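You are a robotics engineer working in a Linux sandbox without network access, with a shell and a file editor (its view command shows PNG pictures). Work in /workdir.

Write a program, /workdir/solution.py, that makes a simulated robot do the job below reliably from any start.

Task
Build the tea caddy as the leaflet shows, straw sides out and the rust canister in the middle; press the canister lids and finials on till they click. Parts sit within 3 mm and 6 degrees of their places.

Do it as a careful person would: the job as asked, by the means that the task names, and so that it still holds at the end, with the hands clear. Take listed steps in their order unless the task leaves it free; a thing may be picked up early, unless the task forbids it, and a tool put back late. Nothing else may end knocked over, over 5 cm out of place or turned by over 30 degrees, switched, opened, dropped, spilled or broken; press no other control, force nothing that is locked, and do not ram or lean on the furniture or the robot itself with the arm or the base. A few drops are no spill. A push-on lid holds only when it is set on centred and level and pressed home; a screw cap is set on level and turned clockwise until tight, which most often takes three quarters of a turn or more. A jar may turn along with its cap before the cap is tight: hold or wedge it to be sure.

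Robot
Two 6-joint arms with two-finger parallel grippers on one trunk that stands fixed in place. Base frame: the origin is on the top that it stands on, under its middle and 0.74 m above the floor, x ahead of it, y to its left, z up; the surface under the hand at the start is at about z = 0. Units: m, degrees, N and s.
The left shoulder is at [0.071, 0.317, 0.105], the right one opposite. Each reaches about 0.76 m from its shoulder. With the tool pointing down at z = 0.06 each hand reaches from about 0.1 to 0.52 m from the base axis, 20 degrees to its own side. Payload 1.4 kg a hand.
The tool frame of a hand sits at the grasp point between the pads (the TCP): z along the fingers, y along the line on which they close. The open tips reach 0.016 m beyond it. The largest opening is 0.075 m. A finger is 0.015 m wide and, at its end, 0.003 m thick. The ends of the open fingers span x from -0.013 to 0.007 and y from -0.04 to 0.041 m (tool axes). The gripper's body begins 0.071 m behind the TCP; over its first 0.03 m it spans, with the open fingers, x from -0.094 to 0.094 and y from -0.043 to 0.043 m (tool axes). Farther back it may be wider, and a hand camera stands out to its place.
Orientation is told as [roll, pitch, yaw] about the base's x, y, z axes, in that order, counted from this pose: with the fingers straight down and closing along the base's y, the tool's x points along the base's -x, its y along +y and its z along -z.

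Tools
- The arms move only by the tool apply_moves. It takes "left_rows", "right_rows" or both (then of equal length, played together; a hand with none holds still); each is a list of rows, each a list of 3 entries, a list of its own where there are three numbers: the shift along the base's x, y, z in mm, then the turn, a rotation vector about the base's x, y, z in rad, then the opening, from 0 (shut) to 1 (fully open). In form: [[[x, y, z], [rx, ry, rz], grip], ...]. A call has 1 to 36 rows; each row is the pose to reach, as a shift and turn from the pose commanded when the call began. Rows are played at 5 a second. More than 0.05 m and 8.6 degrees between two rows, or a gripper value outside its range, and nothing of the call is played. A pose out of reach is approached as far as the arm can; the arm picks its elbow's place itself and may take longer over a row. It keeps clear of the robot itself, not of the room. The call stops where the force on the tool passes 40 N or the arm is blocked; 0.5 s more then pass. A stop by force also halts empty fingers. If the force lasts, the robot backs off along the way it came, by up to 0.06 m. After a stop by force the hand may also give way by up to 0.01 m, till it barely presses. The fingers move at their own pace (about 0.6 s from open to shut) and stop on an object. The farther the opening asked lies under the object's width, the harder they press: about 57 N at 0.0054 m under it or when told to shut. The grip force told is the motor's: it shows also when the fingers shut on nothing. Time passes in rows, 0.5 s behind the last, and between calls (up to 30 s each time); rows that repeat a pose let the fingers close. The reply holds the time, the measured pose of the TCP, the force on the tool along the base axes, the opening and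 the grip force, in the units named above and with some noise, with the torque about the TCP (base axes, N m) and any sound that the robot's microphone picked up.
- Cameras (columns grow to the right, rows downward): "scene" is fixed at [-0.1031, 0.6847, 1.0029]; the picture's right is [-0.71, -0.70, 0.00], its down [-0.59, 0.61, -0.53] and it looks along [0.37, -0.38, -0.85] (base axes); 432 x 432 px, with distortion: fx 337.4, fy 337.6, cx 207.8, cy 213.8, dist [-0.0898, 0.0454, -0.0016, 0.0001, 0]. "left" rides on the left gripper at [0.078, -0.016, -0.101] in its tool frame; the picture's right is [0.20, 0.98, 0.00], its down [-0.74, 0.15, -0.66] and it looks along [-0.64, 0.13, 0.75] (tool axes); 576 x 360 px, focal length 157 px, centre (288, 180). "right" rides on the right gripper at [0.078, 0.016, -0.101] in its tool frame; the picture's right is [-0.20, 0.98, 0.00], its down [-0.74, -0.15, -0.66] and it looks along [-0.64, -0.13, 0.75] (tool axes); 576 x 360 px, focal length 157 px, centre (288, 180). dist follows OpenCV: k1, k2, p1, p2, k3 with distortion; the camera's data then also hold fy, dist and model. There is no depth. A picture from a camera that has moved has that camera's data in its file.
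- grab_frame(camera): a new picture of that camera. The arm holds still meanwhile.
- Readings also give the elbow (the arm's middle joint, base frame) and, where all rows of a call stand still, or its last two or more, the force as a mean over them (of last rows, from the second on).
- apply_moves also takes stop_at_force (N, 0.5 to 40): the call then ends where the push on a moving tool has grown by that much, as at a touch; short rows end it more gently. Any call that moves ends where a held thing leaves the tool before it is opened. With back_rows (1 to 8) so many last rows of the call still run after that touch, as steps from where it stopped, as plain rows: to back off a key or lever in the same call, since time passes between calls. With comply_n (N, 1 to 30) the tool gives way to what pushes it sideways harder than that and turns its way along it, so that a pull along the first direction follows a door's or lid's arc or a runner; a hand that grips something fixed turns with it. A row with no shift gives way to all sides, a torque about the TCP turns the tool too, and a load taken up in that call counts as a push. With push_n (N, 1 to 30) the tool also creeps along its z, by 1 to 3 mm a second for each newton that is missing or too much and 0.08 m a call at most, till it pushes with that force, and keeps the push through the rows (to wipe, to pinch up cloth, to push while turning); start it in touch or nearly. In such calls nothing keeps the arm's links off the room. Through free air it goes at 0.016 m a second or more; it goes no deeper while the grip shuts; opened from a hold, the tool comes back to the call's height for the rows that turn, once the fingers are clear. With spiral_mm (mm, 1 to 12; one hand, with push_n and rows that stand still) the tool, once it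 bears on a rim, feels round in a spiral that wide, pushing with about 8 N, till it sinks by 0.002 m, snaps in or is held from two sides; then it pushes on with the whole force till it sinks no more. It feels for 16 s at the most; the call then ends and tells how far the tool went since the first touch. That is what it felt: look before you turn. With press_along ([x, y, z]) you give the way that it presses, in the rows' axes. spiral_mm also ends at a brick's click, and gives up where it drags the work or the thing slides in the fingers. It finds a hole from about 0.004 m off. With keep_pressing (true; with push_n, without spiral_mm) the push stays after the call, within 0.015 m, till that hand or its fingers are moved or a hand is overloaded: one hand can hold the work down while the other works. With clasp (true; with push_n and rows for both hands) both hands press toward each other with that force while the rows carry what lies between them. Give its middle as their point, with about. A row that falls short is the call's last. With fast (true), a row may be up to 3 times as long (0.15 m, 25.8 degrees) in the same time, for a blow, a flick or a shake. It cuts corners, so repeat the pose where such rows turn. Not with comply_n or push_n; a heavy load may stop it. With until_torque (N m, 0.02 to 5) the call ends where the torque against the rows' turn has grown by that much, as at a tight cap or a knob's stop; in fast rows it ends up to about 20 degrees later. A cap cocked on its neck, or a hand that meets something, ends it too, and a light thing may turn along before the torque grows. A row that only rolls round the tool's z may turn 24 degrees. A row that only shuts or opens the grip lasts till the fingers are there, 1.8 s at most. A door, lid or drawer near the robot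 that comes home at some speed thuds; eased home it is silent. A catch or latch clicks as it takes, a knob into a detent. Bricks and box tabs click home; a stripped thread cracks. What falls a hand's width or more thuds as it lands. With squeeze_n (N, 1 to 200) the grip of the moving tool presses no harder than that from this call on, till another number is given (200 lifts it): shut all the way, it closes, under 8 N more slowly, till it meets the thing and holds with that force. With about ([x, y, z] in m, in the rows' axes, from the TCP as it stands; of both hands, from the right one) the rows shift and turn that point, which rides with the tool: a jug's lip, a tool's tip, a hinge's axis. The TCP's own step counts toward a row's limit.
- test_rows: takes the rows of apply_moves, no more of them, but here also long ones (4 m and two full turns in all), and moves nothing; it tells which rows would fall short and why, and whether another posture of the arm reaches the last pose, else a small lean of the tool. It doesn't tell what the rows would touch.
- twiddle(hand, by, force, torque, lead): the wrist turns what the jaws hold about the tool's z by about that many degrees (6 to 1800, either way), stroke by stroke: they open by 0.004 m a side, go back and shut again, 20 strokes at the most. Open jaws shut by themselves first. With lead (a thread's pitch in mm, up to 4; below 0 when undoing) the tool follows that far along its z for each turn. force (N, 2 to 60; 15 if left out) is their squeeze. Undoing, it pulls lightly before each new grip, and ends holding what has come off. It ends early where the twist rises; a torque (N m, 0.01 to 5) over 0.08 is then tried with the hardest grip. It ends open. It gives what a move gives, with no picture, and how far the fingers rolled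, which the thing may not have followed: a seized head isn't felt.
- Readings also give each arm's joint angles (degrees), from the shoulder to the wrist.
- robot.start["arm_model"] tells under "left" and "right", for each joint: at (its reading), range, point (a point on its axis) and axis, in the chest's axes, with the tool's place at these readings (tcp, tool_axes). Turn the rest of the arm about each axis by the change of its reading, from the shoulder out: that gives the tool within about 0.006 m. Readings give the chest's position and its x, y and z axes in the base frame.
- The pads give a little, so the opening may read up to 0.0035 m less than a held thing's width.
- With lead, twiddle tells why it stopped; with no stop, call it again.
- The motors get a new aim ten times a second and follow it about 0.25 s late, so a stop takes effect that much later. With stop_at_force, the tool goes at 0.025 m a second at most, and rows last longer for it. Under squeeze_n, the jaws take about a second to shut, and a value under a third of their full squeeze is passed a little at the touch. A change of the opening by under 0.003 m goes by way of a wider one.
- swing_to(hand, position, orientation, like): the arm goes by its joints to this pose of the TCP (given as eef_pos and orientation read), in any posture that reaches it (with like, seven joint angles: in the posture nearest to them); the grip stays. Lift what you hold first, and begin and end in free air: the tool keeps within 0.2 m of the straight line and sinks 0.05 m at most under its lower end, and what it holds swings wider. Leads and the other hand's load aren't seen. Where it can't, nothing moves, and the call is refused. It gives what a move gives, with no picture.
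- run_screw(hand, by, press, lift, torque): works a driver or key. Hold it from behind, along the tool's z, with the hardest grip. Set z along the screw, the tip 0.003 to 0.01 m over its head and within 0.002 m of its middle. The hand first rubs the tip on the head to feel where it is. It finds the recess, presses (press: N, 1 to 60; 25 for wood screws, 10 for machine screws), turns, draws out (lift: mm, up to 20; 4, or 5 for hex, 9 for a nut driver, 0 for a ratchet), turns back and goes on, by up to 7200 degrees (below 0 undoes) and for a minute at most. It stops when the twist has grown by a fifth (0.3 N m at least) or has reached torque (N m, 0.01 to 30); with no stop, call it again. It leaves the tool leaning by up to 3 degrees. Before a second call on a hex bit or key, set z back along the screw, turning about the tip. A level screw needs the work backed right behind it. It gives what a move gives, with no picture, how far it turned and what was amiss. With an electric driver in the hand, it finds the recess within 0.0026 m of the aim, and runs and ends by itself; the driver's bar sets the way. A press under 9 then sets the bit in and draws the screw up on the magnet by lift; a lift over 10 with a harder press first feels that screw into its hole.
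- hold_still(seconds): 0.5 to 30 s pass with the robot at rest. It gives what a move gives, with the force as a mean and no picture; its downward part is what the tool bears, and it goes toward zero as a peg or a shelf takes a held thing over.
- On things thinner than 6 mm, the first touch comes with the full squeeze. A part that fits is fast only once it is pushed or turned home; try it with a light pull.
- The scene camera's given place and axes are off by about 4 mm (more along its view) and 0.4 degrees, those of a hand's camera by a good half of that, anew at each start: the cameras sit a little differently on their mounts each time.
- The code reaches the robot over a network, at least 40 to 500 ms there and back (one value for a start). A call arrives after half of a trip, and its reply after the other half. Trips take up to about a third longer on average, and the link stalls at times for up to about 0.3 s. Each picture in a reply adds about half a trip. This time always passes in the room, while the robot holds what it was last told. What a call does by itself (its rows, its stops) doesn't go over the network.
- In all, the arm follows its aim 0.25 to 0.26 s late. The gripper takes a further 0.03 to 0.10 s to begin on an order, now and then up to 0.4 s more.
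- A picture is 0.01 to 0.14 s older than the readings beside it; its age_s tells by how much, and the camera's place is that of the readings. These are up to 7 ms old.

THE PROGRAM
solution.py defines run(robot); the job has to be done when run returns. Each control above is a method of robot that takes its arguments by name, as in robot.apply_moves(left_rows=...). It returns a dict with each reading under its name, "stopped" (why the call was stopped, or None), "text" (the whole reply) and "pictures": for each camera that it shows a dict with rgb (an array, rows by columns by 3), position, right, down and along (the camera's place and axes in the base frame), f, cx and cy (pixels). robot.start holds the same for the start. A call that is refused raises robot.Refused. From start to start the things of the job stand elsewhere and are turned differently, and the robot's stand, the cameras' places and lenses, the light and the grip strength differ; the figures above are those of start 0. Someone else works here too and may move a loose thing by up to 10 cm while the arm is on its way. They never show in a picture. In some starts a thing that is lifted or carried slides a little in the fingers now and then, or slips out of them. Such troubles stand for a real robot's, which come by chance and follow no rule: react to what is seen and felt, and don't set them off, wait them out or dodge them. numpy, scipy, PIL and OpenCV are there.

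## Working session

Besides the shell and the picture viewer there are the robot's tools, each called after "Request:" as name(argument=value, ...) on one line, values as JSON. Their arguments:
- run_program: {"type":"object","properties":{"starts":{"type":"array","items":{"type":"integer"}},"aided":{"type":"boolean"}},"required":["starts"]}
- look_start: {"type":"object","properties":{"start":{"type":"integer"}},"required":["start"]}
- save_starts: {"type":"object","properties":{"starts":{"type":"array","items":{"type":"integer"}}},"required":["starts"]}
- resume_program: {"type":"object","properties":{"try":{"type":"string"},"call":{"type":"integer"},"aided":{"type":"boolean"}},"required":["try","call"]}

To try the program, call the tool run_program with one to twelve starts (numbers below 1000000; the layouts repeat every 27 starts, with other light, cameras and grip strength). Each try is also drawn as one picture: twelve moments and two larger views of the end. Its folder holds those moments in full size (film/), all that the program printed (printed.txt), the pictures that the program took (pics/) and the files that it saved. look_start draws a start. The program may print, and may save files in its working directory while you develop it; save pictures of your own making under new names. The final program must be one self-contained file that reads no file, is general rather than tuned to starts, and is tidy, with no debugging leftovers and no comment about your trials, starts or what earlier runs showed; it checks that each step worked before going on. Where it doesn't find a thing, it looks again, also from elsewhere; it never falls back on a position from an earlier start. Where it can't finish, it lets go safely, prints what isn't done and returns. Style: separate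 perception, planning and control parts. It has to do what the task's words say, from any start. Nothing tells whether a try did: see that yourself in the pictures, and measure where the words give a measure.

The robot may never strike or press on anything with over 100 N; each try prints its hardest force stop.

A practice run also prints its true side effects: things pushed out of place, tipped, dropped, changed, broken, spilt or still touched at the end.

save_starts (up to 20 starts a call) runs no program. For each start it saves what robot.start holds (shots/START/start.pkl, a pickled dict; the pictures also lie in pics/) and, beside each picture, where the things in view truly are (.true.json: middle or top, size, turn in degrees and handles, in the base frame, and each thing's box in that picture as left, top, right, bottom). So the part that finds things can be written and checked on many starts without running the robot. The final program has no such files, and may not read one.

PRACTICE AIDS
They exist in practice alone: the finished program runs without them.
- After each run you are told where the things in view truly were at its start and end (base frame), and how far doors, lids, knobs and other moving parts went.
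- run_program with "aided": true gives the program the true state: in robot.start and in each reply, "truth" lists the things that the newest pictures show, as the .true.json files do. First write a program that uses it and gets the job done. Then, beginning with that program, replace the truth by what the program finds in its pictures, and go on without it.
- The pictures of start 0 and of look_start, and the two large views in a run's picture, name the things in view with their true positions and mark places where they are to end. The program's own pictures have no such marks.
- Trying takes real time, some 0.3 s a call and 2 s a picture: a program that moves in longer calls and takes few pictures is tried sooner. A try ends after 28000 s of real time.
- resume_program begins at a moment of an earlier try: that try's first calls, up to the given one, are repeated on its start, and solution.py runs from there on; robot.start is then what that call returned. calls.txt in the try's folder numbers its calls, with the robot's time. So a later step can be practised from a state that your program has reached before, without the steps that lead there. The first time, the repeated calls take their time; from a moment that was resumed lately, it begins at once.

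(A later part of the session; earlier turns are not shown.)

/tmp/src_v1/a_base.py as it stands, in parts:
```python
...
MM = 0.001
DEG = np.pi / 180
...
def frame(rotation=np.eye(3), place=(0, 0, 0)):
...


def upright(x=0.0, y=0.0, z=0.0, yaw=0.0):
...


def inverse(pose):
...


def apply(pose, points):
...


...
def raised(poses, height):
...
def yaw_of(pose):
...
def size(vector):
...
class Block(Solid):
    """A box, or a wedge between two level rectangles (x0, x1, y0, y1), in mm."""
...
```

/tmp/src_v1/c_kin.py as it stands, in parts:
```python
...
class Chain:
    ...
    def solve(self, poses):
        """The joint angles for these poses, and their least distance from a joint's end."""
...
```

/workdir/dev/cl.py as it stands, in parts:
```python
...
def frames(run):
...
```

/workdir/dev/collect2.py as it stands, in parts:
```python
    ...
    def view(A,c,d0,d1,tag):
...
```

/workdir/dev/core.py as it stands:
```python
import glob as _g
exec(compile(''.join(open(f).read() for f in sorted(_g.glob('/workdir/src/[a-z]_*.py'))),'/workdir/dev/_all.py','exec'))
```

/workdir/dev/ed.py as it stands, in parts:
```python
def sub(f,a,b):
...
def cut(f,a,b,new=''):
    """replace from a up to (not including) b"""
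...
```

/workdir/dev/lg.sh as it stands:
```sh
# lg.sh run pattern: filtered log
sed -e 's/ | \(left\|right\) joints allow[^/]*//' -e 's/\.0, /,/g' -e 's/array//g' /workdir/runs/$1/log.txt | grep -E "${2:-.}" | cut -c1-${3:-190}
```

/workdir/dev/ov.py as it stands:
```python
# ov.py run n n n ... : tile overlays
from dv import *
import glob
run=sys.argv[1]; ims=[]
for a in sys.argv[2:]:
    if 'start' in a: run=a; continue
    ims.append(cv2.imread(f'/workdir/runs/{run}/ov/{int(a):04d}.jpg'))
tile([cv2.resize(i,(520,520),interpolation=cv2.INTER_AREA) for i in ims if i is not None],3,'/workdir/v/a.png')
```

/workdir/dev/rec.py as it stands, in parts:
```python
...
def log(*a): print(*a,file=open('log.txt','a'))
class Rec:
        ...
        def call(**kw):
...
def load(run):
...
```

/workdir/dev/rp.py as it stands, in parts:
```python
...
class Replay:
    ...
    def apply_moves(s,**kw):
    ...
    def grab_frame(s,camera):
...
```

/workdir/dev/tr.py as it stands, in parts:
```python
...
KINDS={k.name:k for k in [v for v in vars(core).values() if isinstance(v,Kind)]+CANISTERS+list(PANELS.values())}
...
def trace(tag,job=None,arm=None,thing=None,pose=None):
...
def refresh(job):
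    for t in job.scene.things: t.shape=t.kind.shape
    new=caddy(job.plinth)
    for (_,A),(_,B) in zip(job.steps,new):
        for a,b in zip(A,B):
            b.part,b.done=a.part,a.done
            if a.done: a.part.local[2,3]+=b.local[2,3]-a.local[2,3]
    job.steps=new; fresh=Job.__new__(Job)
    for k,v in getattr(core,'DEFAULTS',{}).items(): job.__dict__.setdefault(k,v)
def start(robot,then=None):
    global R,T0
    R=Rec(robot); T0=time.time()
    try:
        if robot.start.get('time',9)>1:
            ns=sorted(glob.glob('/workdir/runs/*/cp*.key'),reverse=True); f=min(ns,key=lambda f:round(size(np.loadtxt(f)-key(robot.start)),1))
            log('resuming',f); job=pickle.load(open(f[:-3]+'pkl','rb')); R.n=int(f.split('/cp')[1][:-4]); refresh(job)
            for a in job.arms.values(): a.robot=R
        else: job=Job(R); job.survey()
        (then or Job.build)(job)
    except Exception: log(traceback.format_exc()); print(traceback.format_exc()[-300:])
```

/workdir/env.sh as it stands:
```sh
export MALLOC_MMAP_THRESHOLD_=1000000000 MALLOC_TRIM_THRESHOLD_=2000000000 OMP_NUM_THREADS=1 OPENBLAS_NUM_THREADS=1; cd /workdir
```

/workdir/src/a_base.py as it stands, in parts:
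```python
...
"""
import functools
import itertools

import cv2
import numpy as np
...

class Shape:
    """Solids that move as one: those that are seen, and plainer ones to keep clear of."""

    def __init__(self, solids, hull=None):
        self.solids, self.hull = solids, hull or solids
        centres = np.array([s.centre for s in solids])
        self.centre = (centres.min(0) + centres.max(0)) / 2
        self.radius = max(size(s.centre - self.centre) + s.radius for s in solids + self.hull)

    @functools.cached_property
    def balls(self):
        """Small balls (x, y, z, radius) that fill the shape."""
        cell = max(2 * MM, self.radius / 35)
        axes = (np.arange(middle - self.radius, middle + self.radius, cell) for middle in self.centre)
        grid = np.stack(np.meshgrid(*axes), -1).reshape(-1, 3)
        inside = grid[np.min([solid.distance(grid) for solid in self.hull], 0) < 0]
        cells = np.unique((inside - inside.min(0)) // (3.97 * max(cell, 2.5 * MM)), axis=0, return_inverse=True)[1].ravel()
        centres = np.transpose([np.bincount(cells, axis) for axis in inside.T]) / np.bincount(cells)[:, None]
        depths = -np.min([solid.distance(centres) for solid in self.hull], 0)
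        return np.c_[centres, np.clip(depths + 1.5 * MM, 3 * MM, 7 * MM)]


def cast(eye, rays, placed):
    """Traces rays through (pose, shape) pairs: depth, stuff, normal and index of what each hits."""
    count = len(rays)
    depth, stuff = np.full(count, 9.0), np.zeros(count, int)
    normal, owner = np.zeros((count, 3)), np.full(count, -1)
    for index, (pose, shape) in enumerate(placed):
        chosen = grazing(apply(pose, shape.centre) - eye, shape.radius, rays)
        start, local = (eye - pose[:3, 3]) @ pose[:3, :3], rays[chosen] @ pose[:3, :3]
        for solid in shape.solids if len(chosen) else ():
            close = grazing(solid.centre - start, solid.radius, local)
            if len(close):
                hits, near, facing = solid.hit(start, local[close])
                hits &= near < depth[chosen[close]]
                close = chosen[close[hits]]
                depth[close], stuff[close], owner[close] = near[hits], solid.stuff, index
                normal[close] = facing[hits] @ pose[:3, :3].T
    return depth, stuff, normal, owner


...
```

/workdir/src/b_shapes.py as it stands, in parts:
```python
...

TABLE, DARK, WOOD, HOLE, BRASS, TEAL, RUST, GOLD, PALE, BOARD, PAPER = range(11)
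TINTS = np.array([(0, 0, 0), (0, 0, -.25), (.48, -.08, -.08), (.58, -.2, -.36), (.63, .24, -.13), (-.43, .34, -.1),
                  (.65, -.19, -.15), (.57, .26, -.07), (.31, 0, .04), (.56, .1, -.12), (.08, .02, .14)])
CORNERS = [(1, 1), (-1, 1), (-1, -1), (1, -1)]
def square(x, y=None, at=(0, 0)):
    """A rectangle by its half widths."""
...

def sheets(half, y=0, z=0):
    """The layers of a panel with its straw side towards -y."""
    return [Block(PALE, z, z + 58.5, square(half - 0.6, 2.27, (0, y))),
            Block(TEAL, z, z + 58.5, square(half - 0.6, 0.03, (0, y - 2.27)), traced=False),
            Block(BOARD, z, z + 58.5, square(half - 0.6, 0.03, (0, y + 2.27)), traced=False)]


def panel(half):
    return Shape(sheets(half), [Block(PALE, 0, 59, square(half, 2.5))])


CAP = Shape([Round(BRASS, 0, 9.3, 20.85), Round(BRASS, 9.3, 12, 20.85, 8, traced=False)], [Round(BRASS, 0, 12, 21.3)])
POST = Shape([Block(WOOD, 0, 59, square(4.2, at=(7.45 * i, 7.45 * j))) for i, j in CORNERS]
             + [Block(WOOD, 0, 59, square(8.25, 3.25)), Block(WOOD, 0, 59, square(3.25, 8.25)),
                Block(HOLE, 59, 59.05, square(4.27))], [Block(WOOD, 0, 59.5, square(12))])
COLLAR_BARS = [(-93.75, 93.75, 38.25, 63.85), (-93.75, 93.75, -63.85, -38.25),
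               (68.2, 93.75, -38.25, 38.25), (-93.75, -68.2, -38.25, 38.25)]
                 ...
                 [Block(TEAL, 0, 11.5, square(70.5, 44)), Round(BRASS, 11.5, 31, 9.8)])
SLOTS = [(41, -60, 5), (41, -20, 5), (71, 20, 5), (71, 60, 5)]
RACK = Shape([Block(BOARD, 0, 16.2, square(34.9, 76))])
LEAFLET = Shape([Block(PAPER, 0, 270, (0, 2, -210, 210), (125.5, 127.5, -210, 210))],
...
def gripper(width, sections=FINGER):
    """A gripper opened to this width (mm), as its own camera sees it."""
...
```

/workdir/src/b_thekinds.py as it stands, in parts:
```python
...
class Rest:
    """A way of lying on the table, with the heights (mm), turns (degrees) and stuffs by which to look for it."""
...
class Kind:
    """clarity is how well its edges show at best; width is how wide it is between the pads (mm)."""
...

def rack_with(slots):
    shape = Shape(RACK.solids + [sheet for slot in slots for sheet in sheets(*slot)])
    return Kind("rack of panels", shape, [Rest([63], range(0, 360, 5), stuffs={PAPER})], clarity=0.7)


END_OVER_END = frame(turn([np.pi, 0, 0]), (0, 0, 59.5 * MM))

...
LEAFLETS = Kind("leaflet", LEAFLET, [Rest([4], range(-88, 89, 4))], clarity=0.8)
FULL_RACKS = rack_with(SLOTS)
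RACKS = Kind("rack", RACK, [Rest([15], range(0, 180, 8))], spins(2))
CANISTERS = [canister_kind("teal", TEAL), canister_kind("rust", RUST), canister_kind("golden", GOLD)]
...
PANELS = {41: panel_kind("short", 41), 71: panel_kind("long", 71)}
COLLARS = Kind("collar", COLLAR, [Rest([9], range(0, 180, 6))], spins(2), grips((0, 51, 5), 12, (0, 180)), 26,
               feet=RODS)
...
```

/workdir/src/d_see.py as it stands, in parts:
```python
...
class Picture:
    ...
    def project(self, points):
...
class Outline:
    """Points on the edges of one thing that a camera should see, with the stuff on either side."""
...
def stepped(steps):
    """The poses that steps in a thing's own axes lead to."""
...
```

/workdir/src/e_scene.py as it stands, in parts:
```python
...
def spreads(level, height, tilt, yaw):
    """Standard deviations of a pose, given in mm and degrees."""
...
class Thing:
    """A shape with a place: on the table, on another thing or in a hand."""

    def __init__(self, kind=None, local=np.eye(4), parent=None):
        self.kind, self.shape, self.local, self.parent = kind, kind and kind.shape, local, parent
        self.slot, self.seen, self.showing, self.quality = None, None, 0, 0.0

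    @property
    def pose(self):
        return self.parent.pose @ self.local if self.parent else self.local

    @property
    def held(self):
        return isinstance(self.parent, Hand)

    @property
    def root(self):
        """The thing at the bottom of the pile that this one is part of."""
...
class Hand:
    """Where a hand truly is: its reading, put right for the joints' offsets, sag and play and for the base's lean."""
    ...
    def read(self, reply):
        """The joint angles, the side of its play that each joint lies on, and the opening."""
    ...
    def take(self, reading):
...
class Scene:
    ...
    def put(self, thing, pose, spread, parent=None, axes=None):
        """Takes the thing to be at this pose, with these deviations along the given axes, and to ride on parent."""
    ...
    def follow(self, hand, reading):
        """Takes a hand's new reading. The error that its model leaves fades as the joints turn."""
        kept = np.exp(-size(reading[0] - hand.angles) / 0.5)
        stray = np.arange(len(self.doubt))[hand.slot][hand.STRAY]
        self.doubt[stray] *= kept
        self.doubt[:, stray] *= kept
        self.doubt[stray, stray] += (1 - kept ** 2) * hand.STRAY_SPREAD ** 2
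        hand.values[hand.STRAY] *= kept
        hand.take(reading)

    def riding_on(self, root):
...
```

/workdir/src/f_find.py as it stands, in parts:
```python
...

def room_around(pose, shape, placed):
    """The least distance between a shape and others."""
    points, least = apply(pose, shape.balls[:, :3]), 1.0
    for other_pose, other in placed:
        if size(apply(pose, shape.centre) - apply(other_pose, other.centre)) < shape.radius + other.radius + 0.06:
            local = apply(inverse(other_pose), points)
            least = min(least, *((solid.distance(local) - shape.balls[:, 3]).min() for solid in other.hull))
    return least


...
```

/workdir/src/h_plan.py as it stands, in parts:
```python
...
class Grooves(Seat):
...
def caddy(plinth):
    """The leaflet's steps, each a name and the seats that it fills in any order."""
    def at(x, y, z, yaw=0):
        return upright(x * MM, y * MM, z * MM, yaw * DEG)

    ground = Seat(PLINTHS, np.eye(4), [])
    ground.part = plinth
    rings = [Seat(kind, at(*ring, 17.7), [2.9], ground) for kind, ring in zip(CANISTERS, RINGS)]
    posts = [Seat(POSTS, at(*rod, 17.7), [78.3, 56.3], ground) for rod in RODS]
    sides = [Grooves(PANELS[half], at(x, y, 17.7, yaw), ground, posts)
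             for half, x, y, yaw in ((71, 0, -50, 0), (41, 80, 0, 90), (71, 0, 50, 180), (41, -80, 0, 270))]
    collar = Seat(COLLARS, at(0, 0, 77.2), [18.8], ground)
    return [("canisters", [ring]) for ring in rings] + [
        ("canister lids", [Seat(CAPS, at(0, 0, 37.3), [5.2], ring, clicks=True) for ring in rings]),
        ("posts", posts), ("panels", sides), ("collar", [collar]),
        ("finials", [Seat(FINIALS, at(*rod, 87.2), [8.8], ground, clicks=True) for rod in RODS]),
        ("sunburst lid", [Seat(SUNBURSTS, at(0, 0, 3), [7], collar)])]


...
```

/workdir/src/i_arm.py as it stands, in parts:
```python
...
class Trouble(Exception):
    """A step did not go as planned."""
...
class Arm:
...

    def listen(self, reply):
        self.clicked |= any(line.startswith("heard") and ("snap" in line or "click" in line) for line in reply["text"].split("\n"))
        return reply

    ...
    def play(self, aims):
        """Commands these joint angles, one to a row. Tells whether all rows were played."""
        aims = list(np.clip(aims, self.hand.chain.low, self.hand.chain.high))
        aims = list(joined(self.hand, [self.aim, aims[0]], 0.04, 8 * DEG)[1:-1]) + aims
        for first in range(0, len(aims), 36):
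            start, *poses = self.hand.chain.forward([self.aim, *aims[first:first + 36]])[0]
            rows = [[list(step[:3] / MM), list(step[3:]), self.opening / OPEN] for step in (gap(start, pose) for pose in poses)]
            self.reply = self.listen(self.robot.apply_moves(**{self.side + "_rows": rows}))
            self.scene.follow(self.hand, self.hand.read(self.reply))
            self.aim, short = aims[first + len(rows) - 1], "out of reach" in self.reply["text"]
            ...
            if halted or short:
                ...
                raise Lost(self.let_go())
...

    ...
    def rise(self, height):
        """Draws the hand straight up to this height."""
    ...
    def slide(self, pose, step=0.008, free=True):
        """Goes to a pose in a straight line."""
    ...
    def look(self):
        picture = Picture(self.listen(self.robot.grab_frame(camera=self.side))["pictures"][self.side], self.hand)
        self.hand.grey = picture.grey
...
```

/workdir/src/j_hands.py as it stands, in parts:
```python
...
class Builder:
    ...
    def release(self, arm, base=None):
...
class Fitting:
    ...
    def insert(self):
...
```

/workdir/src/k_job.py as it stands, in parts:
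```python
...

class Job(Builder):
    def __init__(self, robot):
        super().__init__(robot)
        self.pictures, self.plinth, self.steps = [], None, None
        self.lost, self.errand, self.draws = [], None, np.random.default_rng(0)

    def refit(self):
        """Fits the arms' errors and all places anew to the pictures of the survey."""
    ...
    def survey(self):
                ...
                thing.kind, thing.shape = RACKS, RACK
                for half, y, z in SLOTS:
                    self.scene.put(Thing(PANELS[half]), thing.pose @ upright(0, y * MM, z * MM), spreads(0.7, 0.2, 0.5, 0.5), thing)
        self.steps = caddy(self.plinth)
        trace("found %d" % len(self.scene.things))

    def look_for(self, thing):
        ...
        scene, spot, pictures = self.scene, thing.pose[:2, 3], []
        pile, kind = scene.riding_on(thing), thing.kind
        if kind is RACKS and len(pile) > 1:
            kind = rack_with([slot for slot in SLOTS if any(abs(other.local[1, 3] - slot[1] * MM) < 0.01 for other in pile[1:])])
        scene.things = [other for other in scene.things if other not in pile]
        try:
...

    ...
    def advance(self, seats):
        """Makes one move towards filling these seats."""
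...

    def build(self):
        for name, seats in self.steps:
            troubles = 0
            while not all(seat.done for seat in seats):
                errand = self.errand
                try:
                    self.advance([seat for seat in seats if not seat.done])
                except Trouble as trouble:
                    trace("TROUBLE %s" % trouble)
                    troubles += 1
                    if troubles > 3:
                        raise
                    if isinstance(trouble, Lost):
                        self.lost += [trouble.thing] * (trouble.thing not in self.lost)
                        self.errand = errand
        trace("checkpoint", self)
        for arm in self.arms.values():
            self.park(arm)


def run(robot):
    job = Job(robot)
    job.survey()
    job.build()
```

View /workdir/runs/016_start0/film.png

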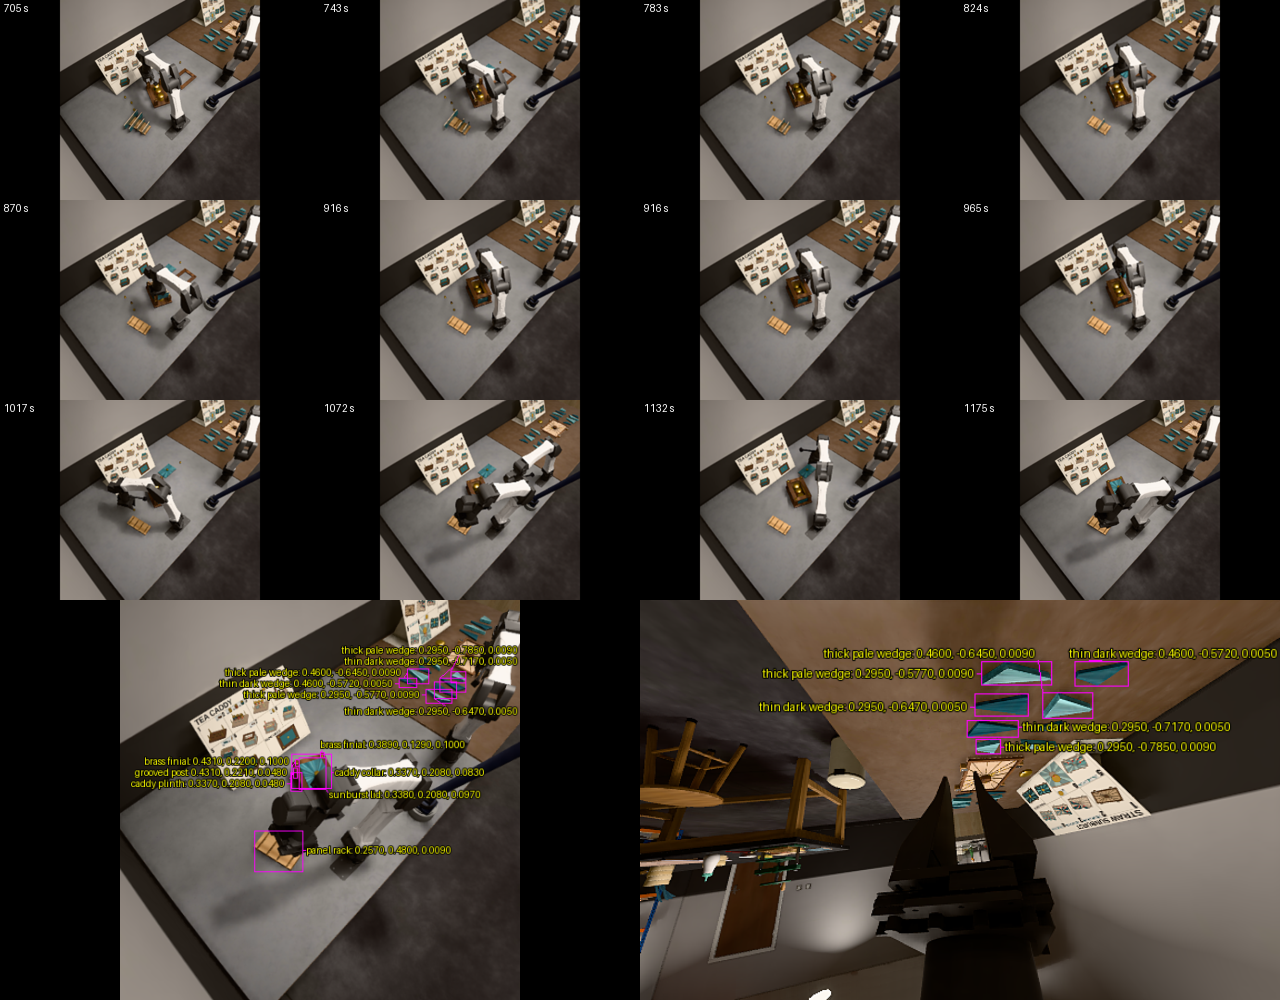

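```bash
cd /workdir; . ./env.sh; python - <<'E'
import sys; sys.path.insert(0,'dev')
from dv import *
from rec import load
np.set_printoptions(precision=3)
for run in ('014_start0','014_start3'):
    C=load(run)
    H={s:Hand(C[0][2],s) for s in ('left','right')}; D=[];M=[];N=[];T=[]
    print({k:v for k,v in C[403 if run[-1]=='0' else 404][2]['pictures']['left'].items() if k!='rgb'})
    h=H['left']; prev=None
    for i,(nm,kw,r) in enumerate(C):
        if nm=='apply_moves' and 'left_rows' in kw:
            prev=h.angles; h.take(h.read(r))
        if nm=='grab_frame' and C[i-1][0]=='apply_moves' and kw['camera']=='left':
            sh=r['pictures']['left']
            lens=frame(Rotation.from_matrix(np.transpose([sh['right'],sh['down'],sh['along']])).as_matrix(),sh['position'])
            t=lens@inverse(h.camera.local); q=h.chain.solve(t)[0][0]; D.append((q-h.angles)/DEG); M.append(np.sign(h.angles-prev)); T.append(gap(np.eye(4),inverse(h.told)@t)*np.r_[[1e3]*3,[1/DEG]*3])
    D=np.array(D);M=np.array(M);T=np.array(T); print('joint mean',D.mean(0),'sd',D.std(0),'\n along motion',(D*M).mean(0)); print('tool frame',T.mean(0),T.std(0))
    print(D[20:32])
E
```

```text
{'position': array([0.335, 0.245, 0.179]), 'right': array([ 0.223,  0.974, -0.041]), 'down': array([ 0.608, -0.106,  0.786]), 'along': array([ 0.762, -0.2  , -0.616]), 'f': 157.1, 'cx': 288.0, 'cy': 180.0, 'age_s': 0.022}
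joint mean [-0.047  0.101 -0.116  0.002 -0.038 -0.086] sd [0.097 0.179 0.263 0.147 0.06  0.099] 
 along motion [-0.019 -0.003  0.06   0.003 -0.011  0.007]
tool frame [-0.387  0.443  0.208  0.032 -0.003  0.046] [0.47  0.481 0.311 0.045 0.048 0.047]
[[-0.088  0.129 -0.13   0.047 -0.108 -0.123]
 [ 0.025  0.162 -0.177  0.046  0.017 -0.089]
 [-0.034  0.131 -0.114 -0.06  -0.002 -0.091]
 [ 0.08   0.088 -0.274  0.136  0.012 -0.083]
 [ 0.1    0.272 -0.448  0.235  0.001  0.068]
 [ 0.114  0.32  -0.541  0.281  0.011  0.125]
 [ 0.101  0.394 -0.741  0.377  0.077  0.064]
 [ 0.071  0.142 -0.214  0.025  0.002  0.032]
 [-0.129  0.037 -0.006 -0.05   0.016 -0.164]
 [-0.036  0.054 -0.068 -0.045 -0.02  -0.056]
 [-0.032  0.098 -0.086 -0.128 -0.032 -0.13 ]
 [-0.109  0.041 -0.064  0.002  0.02  -0.11 ]]
{'position': array([0.289, 0.288, 0.179]), 'right': array([ 0.754,  0.656, -0.012]), 'down': array([ 0.503, -0.566,  0.654]), 'along': array([ 0.422, -0.499, -0.757]), 'f': 157.1, 'cx': 288.0, 'cy': 180.0, 'age_s': 0.043}
joint mean [-0.022  0.029 -0.077  0.012 -0.028 -0.045] sd [0.077 0.085 0.128 0.086 0.051 0.076] 
 along motion [-0.016 -0.013  0.023 -0.009  0.004 -0.023]
tool frame [-0.17   0.324 -0.115  0.004 -0.047  0.027] [0.392 0.401 0.252 0.046 0.056 0.055]
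[[ 0.009  0.103 -0.057 -0.076 -0.051 -0.008]
 [ 0.077 -0.04   0.011 -0.182  0.007  0.21 ]
 [-0.039  0.132 -0.14  -0.021 -0.084 -0.045]
 [-0.052  0.089 -0.014 -0.262 -0.046  0.095]
 [-0.01  -0.091  0.095  0.009 -0.014 -0.038]
 [-0.025 -0.116  0.136 -0.042 -0.011 -0.024]
 [-0.093 -0.091  0.153 -0.062 -0.067 -0.132]
 [-0.015 -0.089  0.111 -0.024  0.005 -0.045]
 [ 0.012  0.046 -0.063  0.079 -0.04   0.006]
 [-0.02  -0.022  0.066 -0.041 -0.081 -0.012]
 [-0.005 -0.098  0.086 -0.009  0.01  -0.046]
 [-0.022  0.021 -0.039 -0.02  -0.071 -0.065]]
```

```bash
cd /workdir; . ./env.sh; python - <<'E'
import sys; sys.path.insert(0,'dev')
from dv import *
from rec import load
np.set_printoptions(precision=3)
U=np.r_[[1e3]*3,[1/DEG]*3]
for run in ('014_start0','014_start3'):
    C=load(run); h=Hand(C[0][2],'left'); T=[];E=[]
    for i,(nm,kw,r) in enumerate(C):
        if nm=='grab_frame' and C[i-1][0]=='apply_moves' and kw['camera']=='left':
            sh=r['pictures']['left']; q=C[i-1][2]
            rd=frame(Rotation.from_euler("xyz", q["left_orientation"], degrees=True).as_matrix()@FINGERS_DOWN,q['left_eef_pos'])
            lens=frame(Rotation.from_matrix(np.transpose([sh['right'],sh['down'],sh['along']])).as_matrix(),sh['position'])
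            T.append(gap(h.camera.local,inverse(rd)@lens)*U); h.take(h.read(q)); E.append(gap(np.eye(4),inverse(rd)@h.told)*U)
    T=np.array(T);E=np.array(E); print(sh['position'].tolist(),'\ncam vs reading',T.mean(0),T.std(0),'\nFK(IK) vs reading',E.mean(0),E.std(0),abs(E).max(0))
E
```

```text
[0.3064, 0.4036, 0.1805] 
cam vs reading [-0.367  0.56   0.2    0.031 -0.003  0.046] [0.453 0.432 0.295 0.045 0.048 0.047] 
FK(IK) vs reading [ 0.002 -0.002 -0.002 -0.     0.001  0.   ] [0.011 0.012 0.015 0.002 0.001 0.001] [0.039 0.029 0.05  0.006 0.004 0.005]
[0.3505, 0.4369, 0.1926] 
cam vs reading [-0.077  0.369 -0.051  0.006 -0.047  0.026] [0.352 0.366 0.237 0.046 0.056 0.055] 
FK(IK) vs reading [ 0.002 -0.002  0.001  0.001  0.    -0.   ] [0.005 0.008 0.008 0.001 0.001 0.   ] [0.018 0.03  0.031 0.005 0.004 0.001]
```

```bash
cd /workdir; . ./env.sh; python - <<'E'
import sys; sys.path.insert(0,'dev')
from dv import *
from rec import load
np.set_printoptions(precision=3)
U=np.r_[[1e3]*3,[1/DEG]*3]
C=load('014_start0'); h=Hand(C[0][2],'left')
P=np.array([np.r_[np.array(r['right_eef_pos'])*1000,r['right_orientation']] for nm,kw,r in C[245:400] if nm=='apply_moves']); print(P.std(0)); print(P[:8])
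T=[]
for i,(nm,kw,r) in enumerate(C):
    if nm=='grab_frame' and C[i-1][0]=='apply_moves' and kw['camera']=='left' and 240<i<330:
        sh=r['pictures']['left']; q=C[i-1][2]
        rd=frame(Rotation.from_euler("xyz", q["left_orientation"], degrees=True).as_matrix()@FINGERS_DOWN,q['left_eef_pos'])
        lens=frame(Rotation.from_matrix(np.transpose([sh['right'],sh['down'],sh['along']])).as_matrix(),sh['position'])
        print(i,gap(h.camera.local,inverse(rd)@lens)*U,q['left_joint angles'])
E
```

```text
[0.144 0.165 0.095 0.    0.049 0.052]
[[ 134.2 -507.7  265.4   -0.6  -35.8  -69.5]
 [ 134.2 -507.7  265.4   -0.6  -35.8  -69.6]
 [ 134.2 -507.7  265.4   -0.6  -35.8  -69.6]
 [ 134.2 -507.7  265.4   -0.6  -35.8  -69.6]
 [ 134.2 -507.7  265.4   -0.6  -35.9  -69.6]
 [ 134.2 -507.8  265.6   -0.6  -35.9  -69.6]
 [ 134.2 -507.8  265.6   -0.6  -35.9  -69.6]
 [ 134.2 -507.8  265.6   -0.6  -35.9  -69.6]]
242 [-1.12   0.608 -0.238  0.031  0.001  0.05 ] [19.2, 13.3, 0.0, 93.9, 71.3, 89.2, -4.9]
244 [ 0.347  0.708  0.095  0.09  -0.037  0.02 ] [-70.2, 10.3, 0.0, 91.2, 70.4, 89.7, -8.9]
246 [ 0.097  0.722 -0.147  0.017  0.01  -0.022] [-70.1, 11.5, 0.0, 100.5, 60.9, 89.3, -9.4]
248 [0.389 0.763 0.15  0.131 0.012 0.079] [-69.9, 14.1, 0.0, 105.4, 53.8, 89.4, -9.1]
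252 [0.347 0.88  0.526 0.109 0.001 0.086] [-69.8, 12.6, 0.0, 101.9, 59.2, 89.4, -8.6]
254 [-1.075  0.209  0.049  0.035  0.049  0.074] [29.4, -9.6, 0.0, 105.2, 77.7, 89.8, 5.1]
257 [-0.479  1.002  0.109  0.05  -0.035  0.055] [29.2, -8.9, 0.0, 107.0, 75.3, 89.4, 5.1]
264 [-0.629  0.403  0.284  0.001 -0.048  0.08 ] [29.6, -7.9, 0.0, 125.3, 56.0, 89.5, 5.3]
267 [-0.573  0.323  0.342 -0.024  0.019 -0.003] [29.6, -9.0, 0.0, 119.3, 63.5, 89.5, 5.3]
269 [-0.122  0.803 -0.105  0.076 -0.015  0.051] [-18.2, -6.2, 0.0, 109.7, 70.1, 88.6, -11.1]
271 [-0.237  0.228 -0.135 -0.017  0.033  0.032] [-17.7, -5.8, 0.0, 119.1, 60.1, 89.0, -10.7]
273 [ 0.018  0.224 -0.19   0.037 -0.064  0.033] [-17.9, -3.6, 0.0, 125.1, 51.7, 88.6, -10.8]
278 [-0.24   0.488 -0.107  0.066  0.009  0.042] [-17.9, -5.2, 0.0, 121.6, 57.3, 88.5, -11.1]
280 [-0.393  0.341  0.033  0.076  0.026  0.097] [5.4, -6.6, 0.0, 103.2, 76.9, 87.3, -18.5]
283 [-0.528  0.14   0.271  0.071  0.02   0.189] [5.6, -5.8, 0.0, 104.9, 75.2, 88.0, -18.4]
288 [-0.357  0.392  0.19   0.043  0.049  0.086] [5.6, -6.4, 0.0, 111.5, 69.0, 87.9, -18.4]
291 [-0.463  0.169  0.038 -0.04  -0.033 -0.008] [5.7, -6.2, 0.0, 110.3, 70.1, 87.9, -18.7]
298 [-0.477  0.685  0.07   0.053 -0.039  0.048] [5.9, -4.5, 0.0, 122.6, 56.4, 88.0, -18.5]
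301 [-0.472  0.847  0.069  0.038 -0.052  0.034] [6.1, -5.9, 0.0, 117.0, 63.4, 88.0, -18.4]
303 [-0.128  0.206  0.512  0.005  0.062 -0.011] [-56.2, 41.5, 0.0, 48.3, 63.6, 88.6, -4.1]
305 [ 0.059 -0.188 -0.186  0.154 -0.039  0.127] [-56.5, 44.7, 0.0, 51.0, 61.9, 88.4, -4.8]
307 [ 0.326  1.011  0.656  0.093  0.049 -0.007] [-56.5, 48.3, 0.0, 52.3, 56.9, 88.3, -5.1]
312 [-0.248  0.213 -0.093  0.045  0.     0.012] [-57.2, 48.4, 0.0, 48.2, 63.0, 83.2, -19.1]
314 [-0.605  0.645  0.378  0.021  0.033  0.034] [27.8, 12.0, 0.0, 83.5, 62.6, 90.3, 3.7]
317 [-0.874  0.441  0.572  0.01   0.011  0.037] [27.4, 12.0, 0.0, 86.0, 60.1, 90.2, 3.2]
325 [-0.32   0.563  0.33  -0.014 -0.072  0.049] [27.8, 12.6, 0.0, 104.2, 41.1, 90.4, 3.3]
328 [-0.488 -0.216  0.151  0.016 -0.047  0.17 ] [27.8, 12.0, 0.0, 98.3, 47.9, 90.4, 3.2]
```

```bash
cd /workdir; . ./env.sh; cat > dev/t10.py <<'E'
from cl import *
np.set_printoptions(precision=3)
run='014_start3'; C=load(run); h=Hand(C[0][2],'left'); A=[];B=[];ref=None
for n,p,v in frames(run):
    if not(211<=n<=305) : continue
    sh=C[n][2]['pictures']['left']; q=C[n-1][2]
    rd=frame(Rotation.from_euler("xyz", q["left_orientation"], degrees=True).as_matrix()@FINGERS_DOWN,q['left_eef_pos'])@h.camera.local
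    lens=frame(Rotation.from_matrix(np.transpose([sh['right'],sh['down'],sh['along']])).as_matrix(),sh['position'])
    placed=[(q,tr.KINDS[k].shape) for k,q,_ in v[5]]+[(v[3],gripper(v[4]*1000))]
    o=Outline(p,v[2],placed,0); view=inverse(v[2])@placed[0][0]
    st=o.fit(view,np.diag(spreads(2,2,.5,.5)**2),np.zeros(6),(3,2,1.5,1.5),.2)[0]; view=view@stepped(st)
    pts=np.array([(0,0,.016),(0,.05,.016)]); 
    if ref is None: ref=(rd@view,lens@view)
    for L,c,r in ((A,rd,ref[0]),(B,lens,ref[1])): L.append((p.project(apply(view,pts))-p.project(apply(inverse(c)@r,pts))).ravel()*.2/157*1000)
A=np.array(A);B=np.array(B); print(len(A),'reading',A[::2].std(0),A[1::2].std(0),'picture',B[::2].std(0),B[1::2].std(0),'diff',(A-B).std(0))
E
python dev/t10.py
```

```text
26 reading [0.713 0.408 0.701 0.419] [0.465 0.215 0.467 0.186] picture [0.667 0.480 0.614 0.492] [0.288 0.269 0.261 0.292] diff [0.340 0.257 0.364 0.299]
```

```bash
cd /workdir; . ./env.sh; bash dev/lg.sh 016_start0 . 175 | awk '($1>=404 && $1<=427) || ($1>=460 && $1<=470)'; python dev/ov.py 016_start0 409 414 416 419 465 468
```

```text
405 above     err [0.0 0.0 0.0 0.0 0.0 0.0] F [1 1 0] w 18.9 seen True 0.83/0.70/1/n124
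407 take      err [ 0.6 -0.6  0.4 -0.0  0.1  0.1] F [0 0 0] w 18.9 seen True 0.93/0.81/3/n108
409 take0     err [-0.3 -1.0  2.1  0.0 -0.1  0.1] F [ 1 -1  1] w 18.9 seen True 0.86/0.72/0/n138
411 gripped   err [ 0.4 -0.4  0.3 -0.1 -0.0  0.1] F [0 0 2] w 4.0
414 lifted    err [0.0 0.0 0.0 0.0 0.0 0.0] F [ 0 -2 -1] w 3.9 seen True 0.98/0.93/3/n96 in [ 3.6 -0.3 57.2] sd [0.5 0.6 0.4] pl None
416 slipped? False
416 slipped? False
416 above     err [0.0 0.0 0.0 0.0 0.0 0.0] F [-1  0 -1] w 3.9 seen False 0.61/0.05/0/n95 in [ 3.6 -0.3 57.2] sd [0.9 0.5 0.9] pl True miss canister lid,post,long panel
419 slipped? False
419 slipped? False
419 entry     err [-0.4  0.3 -0.3  0.1  0.1 -0.3] F [ 5 -1  2] w 3.9 seen False 0.62/0.03/0/n99 in [ 3.6 -0.3 57.2] sd [0.9 0.5 0.9] pl True miss canister lid,long panel
419 entry2    err [-0.4  0.3  0.7  0.1  0.1 -0.3] F [ 5 -1  2] w 3.9 seen False 0.62/0.03/0/n99 in [ 3.6 -0.3 57.2] sd [0.9 0.5 0.9] pl True miss canister lid,long panel
420 down 59.5 err [ 0.7 -0.0 -4.8  0.0  0.0 -0.0] F [0 0 0] w 3.9
421 down 3    err [-0.0  0.2  3.7 -0.0 -0.1 -0.0] F [0 0 0] w 3.9
422 down -2   err [ 1.0  0.3 -0.3 -0.0 -0.2 -0.0] F [ 1 -1  4] w 3.9
423 press 0   err [ 1.0  0.2  0.0 -0.1 -0.3 -0.0] F [-1  0 -1] w 3.9
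424 seated    err [ 1.2  0.3 -0.4 -0.0 -0.5  0.1] F [-1  0 -1] w 3.9 seen True 0.68/0.25/1/n104 in [ 3.4 -0.2 57.7] sd [0.8 0.4 0.7] pl True miss canister lid,golden canister,
425 opened    err [0.0 0.0 0.0 0.0 0.0 0.0] F [-2  0  1] w 11.9
427 left      err [0.0 0.0 0.0 0.0 0.0 0.0] F [ 0 -1 -3] w 11.9 seen True 0.69/0.31/0/n105 miss canister lid,teal canister
427 off seat [-1.1 -0.7 -0.3 -0.2  0.1  0.2]
460 gripped   err [-0.1  0.2  0.0 -0.0 -0.1 -0.1] F [1 2 0] w 4.0
463 lifted    err [0.0 0.0 0.0 0.0 0.0 0.0] F [ 1  0 -1] w 4.0 seen True 0.73/0.62/1/n67 in [-3.6 -0.1 57.0] sd [0.4 0.6 0.5] pl None
465 slipped? False
465 slipped? False
465 above     err [0.0 0.0 0.0 0.0 0.0 0.0] F [-1  0 -1] w 4.0 seen False 0.56/0.17/0/n59 in [-3.6 -0.1 57.0] sd [0.5 0.9 0.9] pl True miss canister lid,teal canister,short pa
468 slipped? False
468 slipped? False
468 entry     err [ 0.6 -0.2  0.8 -0.0 -0.1 -0.2] F [0 0 0] w 4.0 seen False 0.46/0.13/5/n125 in [-3.6 -0.1 57.0] sd [0.5 0.9 0.9] pl True miss canister lid,teal canister,rust
470 entry2    err [-0.6  0.4 -1.0  0.1  0.1 -0.0] F [-2  0 -1] w 4.0
```

View /workdir/v/a.png

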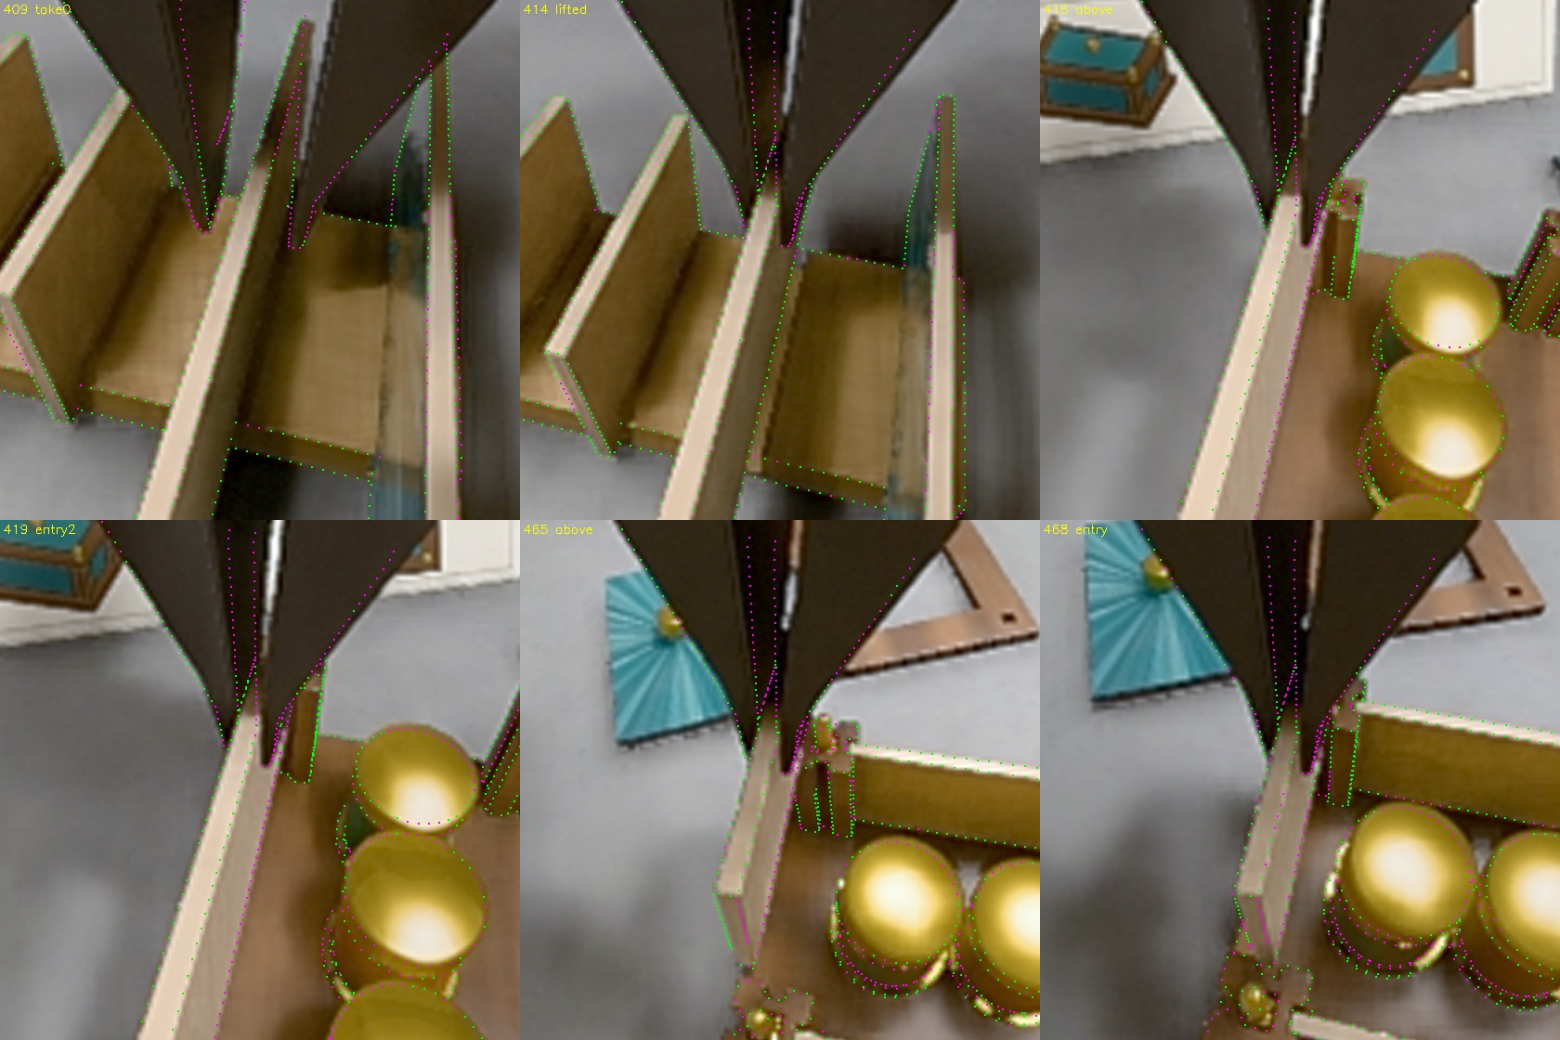

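```bash
cd /workdir; . ./env.sh; python - <<'E'
import sys; sys.path.insert(0,'dev')
from ed import *
sub('src/b_shapes.py','PALE, BOARD, PAPER = range(11)','PALE, BOARD, PAPER, BACK = range(12)')
sub('src/b_shapes.py','(.08, .02, .14)])','(.08, .02, .14), (.43, .04, -.07)])')
cut('src/b_shapes.py','def sheets(half','CAP = ','''def panel(half):
    """A panel with its straw side towards -y."""
    return Shape([Block(PALE, 0, 58.5, square(half - 0.6, 2.27)),
                  Block(TEAL, 0, 58.5, square(half - 0.6, 0.03, (0, -2.27)), traced=False),
                  Block(BACK, 0, 58.5, square(half - 0.6, 0.03, (0, 2.27)), traced=False)],
                 [Block(PALE, 0, 59, square(half, 2.5))])


''')
sub('src/b_shapes.py','SLOTS = [(41, -60, 5), (41, -20, 5), (71, 20, 5), (71, 60, 5)]\n','')
sub('src/a_base.py','''class Shape:
    """Solids that move''','''class Shifted:
    """A solid at another pose."""

    def __init__(self, solid, pose):
        self.solid, self.pose, self.back = solid, pose, inverse(pose)
        self.stuff, self.traced, self.centre, self.radius = solid.stuff, solid.traced, apply(pose, solid.centre), solid.radius

    def hit(self, eye, rays):
        hits, near, normal = self.solid.hit(apply(self.back, eye), rays @ self.pose[:3, :3])
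        return hits, near, normal @ self.back[:3, :3]

    def distance(self, points):
        return self.solid.distance(apply(self.back, points))

    def edges(self, eye, step):
        return [(apply(self.pose, points), tangents @ self.back[:3, :3])
                for points, tangents in self.solid.edges(apply(self.back, eye), step)]


class Shape:
    """Solids that move''')
sub('src/a_base.py','''def cast(eye, rays, placed):''','''def as_one(placed):
    """The shape that (pose, shape) pairs make together."""
    return Shape([Shifted(solid, pose) for pose, shape in placed for solid in shape.solids],
                 [Shifted(solid, pose) for pose, shape in placed for solid in shape.hull])


def cast(eye, rays, placed):''')
cut('src/b_thekinds.py','def rack_with','END_OVER_END')
sub('src/b_thekinds.py','FULL_RACKS = rack_with(SLOTS)\n','')
sub('src/b_thekinds.py','''COLLARS = Kind''','''SLOTS = [(PANELS[half], upright(0, y * MM, 5 * MM)) for half, y in ((41, -60), (41, -20), (71, 20), (71, 60))]
FULL_RACKS = Kind("rack of panels", as_one([(np.eye(4), RACK)] + [(pose, kind.shape) for kind, pose in SLOTS]),
                  [Rest([63], range(0, 360, 5), stuffs={PAPER})], clarity=0.7)
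COLLARS = Kind''')
sub('src/k_job.py','''                for half, y, z in SLOTS:
                    self.scene.put(Thing(PANELS[half]), thing.pose @ upright(0, y * MM, z * MM), spreads(0.7, 0.2, 0.5, 0.5), thing)
''','''                for kind, pose in SLOTS:
                    self.scene.put(Thing(kind), thing.pose @ pose, spreads(0.7, 0.2, 0.5, 0.5), thing)
''')
cut('src/k_job.py','''        pile, kind = scene.riding_on(thing), thing.kind''','''        scene.things = [other''','''        pile = scene.riding_on(thing)
        kind = piled(thing, pile) if len(pile) > 1 else thing.kind
''')
sub('src/f_find.py','''def room_around(''','''def piled(root, pile):
    """A kind for a thing with others riding on it. Whoever moved it is taken to have turned it by less than a right angle."""
    yaws = yaw_of(root.pose) / DEG + np.arange(-80, 81, 5)
    shape = as_one([(inverse(root.pose) @ thing.pose, thing.shape) for thing in pile])
    rests = [Rest([15], yaws)] + [Rest([63], yaws, stuffs={PAPER})] * (root.kind is RACKS)
    return Kind(root.kind.name, shape, rests[::-1], clarity=0.7)


def room_around(''')
sub('src/h_plan.py','at(0, 0, 77.2), [18.8]','at(0, 0, 77.5), [18.5]')
sub('src/h_plan.py','at(*rod, 87.2), [8.8]','at(*rod, 87.7), [8.3]')
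sub('src/h_plan.py','at(0, 0, 3), [7]','at(0, 0, 3.5), [6.5]')
sub('src/e_scene.py','''        kept = np.exp(-size(reading[0] - hand.angles) / 0.5)
''','''        moved = size(reading[0] - hand.angles)
        kept = np.exp(-(moved + min(20 * moved, 0.03)) / 0.5)
''')
cut('src/k_job.py','    def build(self):',None,'''    def build(self):
        for _, seats in self.steps:
            while not all(seat.done for seat in seats):
                self.fill_one([seat for seat in seats if not seat.done])
        trace("checkpoint", self)

    def fill_one(self, seats):
        """Goes on, in spite of troubles, until one more of these seats is filled."""
        for _ in range(self.PATIENCE):
            errand = self.errand
            try:
                self.advance(seats)
            except Lost as lost:
                trace("TROUBLE %s" % lost)
                self.lost += [lost.thing] * (lost.thing not in self.lost)
                self.errand, self.trouble = errand, lost
            except Trouble as trouble:
                trace("TROUBLE %s" % trouble)
                self.trouble = trouble
            if any(seat.done for seat in seats):
                return
        raise self.trouble

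    def clear_away(self):
        """Puts down what is held, and takes both hands clear."""
        for arm in sorted(self.arms.values(), key=lambda arm: arm.hand.pose[2, 3]):
            for action in (self.put_aside, self.lower, self.lift_clear, self.park):
                with contextlib.suppress(Trouble):
                    if arm.load or action in (self.lift_clear, self.park):
                        action(arm)

    def lower(self, arm):
        """Sets what a hand holds on whatever is beneath it."""
        while arm.hand.pose[2, 3] > 0.015 and arm.force[2] < 5:
            arm.slide(raised(arm.hand.pose, -0.005), free=False)
        self.release(arm)

    def lift_clear(self, arm):
        arm.rise(0.17)

    def left_undone(self):
        return [name for name, seats in self.steps if not all(seat.done for seat in seats)] if self.steps else ["everything"]


def run(robot):
    job = Job(robot)
    try:
        job.survey()
        job.build()
    except Trouble as trouble:
        print("Cannot go on:", trouble)
    job.clear_away()
    undone = dict.fromkeys(job.left_undone())
    print("Not done: " + ", ".join(undone) if undone else "The tea caddy is built.")
''')
sub('src/k_job.py','''class Job(Builder):
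''','''class Job(Builder):
    PATIENCE = 16

''')
sub('src/k_job.py','''        self.lost, self.errand, self.draws = [], None, np.random.default_rng(0)
''','''        self.lost, self.errand, self.draws = [], None, np.random.default_rng(0)
        self.trouble = Trouble("the part does not get to its place")
''')
sub('src/a_base.py','import functools\n','import contextlib\nimport functools\n')
sub('src/i_arm.py','''            self.reply = self.listen(self.robot.apply_moves(**{self.side + "_rows": rows}))
''','''            self.reply = self.call(self.robot.apply_moves, **{self.side + "_rows": rows})
''')
cut('src/i_arm.py','''    def listen(self, reply):''','''    @property
    def force''','''    def call(self, control, **arguments):
        """Uses one of the robot's controls, and listens for a click."""
        try:
            reply = control(**arguments)
        except self.robot.Refused as refusal:
            raise Trouble("the robot refused a call: %s" % refusal) from refusal
        self.clicked |= bool(re.search("^heard.*(snap|click)", reply["text"], re.MULTILINE))
        return reply

''')
sub('src/i_arm.py','self.listen(self.robot.grab_frame(camera=self.side))','self.call(self.robot.grab_frame, camera=self.side)')
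sub('src/a_base.py','import itertools\n','import itertools\nimport re\n')
sub('dev/tr.py','''        (then or Job.build)(job)
''','''        try: (then or Job.build)(job)
        except Trouble as e: log('GAVE UP',e)
        job.clear_away(); log('undone',job.left_undone()); print('undone',job.left_undone())
''')
sub('dev/tr.py',"for k,v in getattr(core,'DEFAULTS',{}).items()","for k,v in dict(trouble=Trouble('x')).items()")
E
cat dev/pl.py; grep -h "^heard" -r /dev/null; python - <<'E'
import sys; sys.path.insert(0,'dev')
from dv import *
from rec import load
import collections
c=collections.Counter()
for run in ('014_start0','014_start3','016_start0'):
    for nm,kw,r in load(run):
        for l in r['text'].split('\n'):
            if not l.startswith(('time','left','right','chest')): c[l[:90]]+=1
print(c.most_common(20))
E
```

```text
# planning-only check on the saved starts
from dv import *
import json,glob
def truth(s):
    T={}
    for f in glob.glob(f'/workdir/shots/{s}/pics/*.true.json'):
        d=json.load(open(f)); d=d if isinstance(d,list) else d.get('things',d)
        for t in d: T[t['name'],*t['centre']]=t
    return list(T.values())
K={'caddy plinth':PLINTHS,'teal tea canister':CANISTERS[0],'rust tea canister':CANISTERS[1],'golden tea canister':CANISTERS[2],'grooved post':POSTS,'short straw panel':PANELS[41],'long straw panel':PANELS[71],'caddy collar':COLLARS,'sunburst lid':SUNBURSTS,'canister lid':CAPS,'brass finial':FINIALS}
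def build(s):
    st=pickle.load(open(f'/workdir/shots/{s}/start.pkl','rb')); sc=Scene(st); sp=spreads(1,1,1,1)
    for t in truth(s):
        if t['name'] not in K: continue
        p=truth_pose(t)
        if t['tilt']>45: p=upright(*t['centre'][:2],0,t['yaw']*DEG)@POSTS.rests[1].pose
        sc.put(Thing(K[t['name']]),p,sp)
    sc.put(Thing(LEAFLETS),upright(.42,.085,0,-44*DEG) if s%27==18 else upright(.58,.22),sp)
    for side,sw in (('left',-100),('right',80)):
        h=sc.hands[side]; h.take((np.array([sw,-25,95,75,90,0])*DEG,np.zeros(6),OPEN))
    return sc
if __name__=='__main__':
  for s in map(int,sys.argv[1:]):
    sc=build(s); pl=[t for t in sc.things if t.kind is PLINTHS][0]; out=[]; t0=time.time(); used=set()
    for name,seats in caddy(pl):
        seats=list(seats); o=[]
        while seats:
            things=[t for t in sc.things if t.kind in [x.kind for x in seats] and t not in used]
            if not things:
                x=seats.pop(); c=Options.to_set(sc,x).costs; o.append('(%.0f)'%min(v.min() for v in c.values())); x.part=sc.put(Thing(x.kind),x.pose,spreads(1,1,1,1)); used.add(x.part); continue
            m=plan(sc,things,seats)
            if m is None or len(o)>12:
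                o.append('FAIL[%s|%s]'%tuple(','.join('%.0f'%min(v.min() for v in O.costs.values()) for O in L) for L in ([Options.to_take(sc,t,t.pose) for t in things],[Options.to_set(sc,x) for x in seats])))
                x=seats.pop(); t=[t for t in things if t.kind is x.kind][0] if any(t.kind is x.kind for t in things) else Thing(x.kind); x.part=sc.put(t,x.pose,spreads(1,1,1,1)); used.add(t); continue
            l1=np.degrees(np.arccos(-(m.thing.pose@m.grip)[2,2].clip(-1,1)))
            o.append(f"{m.side[0]}{l1:.0f}{'' if m.seat.on else '~'}:{m.cost:.0f}")
            h=sc.hands[m.side]; sc.put(m.thing,h.pose@inverse(inverse(m.thing.pose)@off_the_table(m.thing.pose@m.grip)),spreads(1,1,1,1),h); sp=best_spin(sc,m.thing,m.seat)
            if sp is None: o.append('NOSPIN'); sp=np.eye(4)
            sc.put(m.thing,m.seat.pose@sp,spreads(1,1,1,1))
            if m.seat.on: seats.remove(m.seat); m.seat.part=m.thing; used.add(m.thing)
        out.append(name[-7:]+' '+' '.join(o))
    print(s,round(time.time()-t0),'|'.join(out).replace('|nisters',''),flush=True)
[('taken', 389), ('heard: snap', 10)]
```

```bash
cd /workdir; . ./env.sh; (nice python dev/pl.py $(seq 0 26) > /tmp/pl.txt 2>&1 &); timeout 200 python dev/rp.py 013_start1 | cut -c1-300
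```

```text
013_start1
leaflet:0.96
collar:0.88 rack of :0.56 sunburst:0.48
canister:0.98 finial:0.97 canister:0.94 golden c:0.93 finial:0.91 finial:0.91 canister:0.91 finial:0.88 post:0.86 post:0.81 post:0.77 post:0.77 teal can:0.70 rust can:0.66
```

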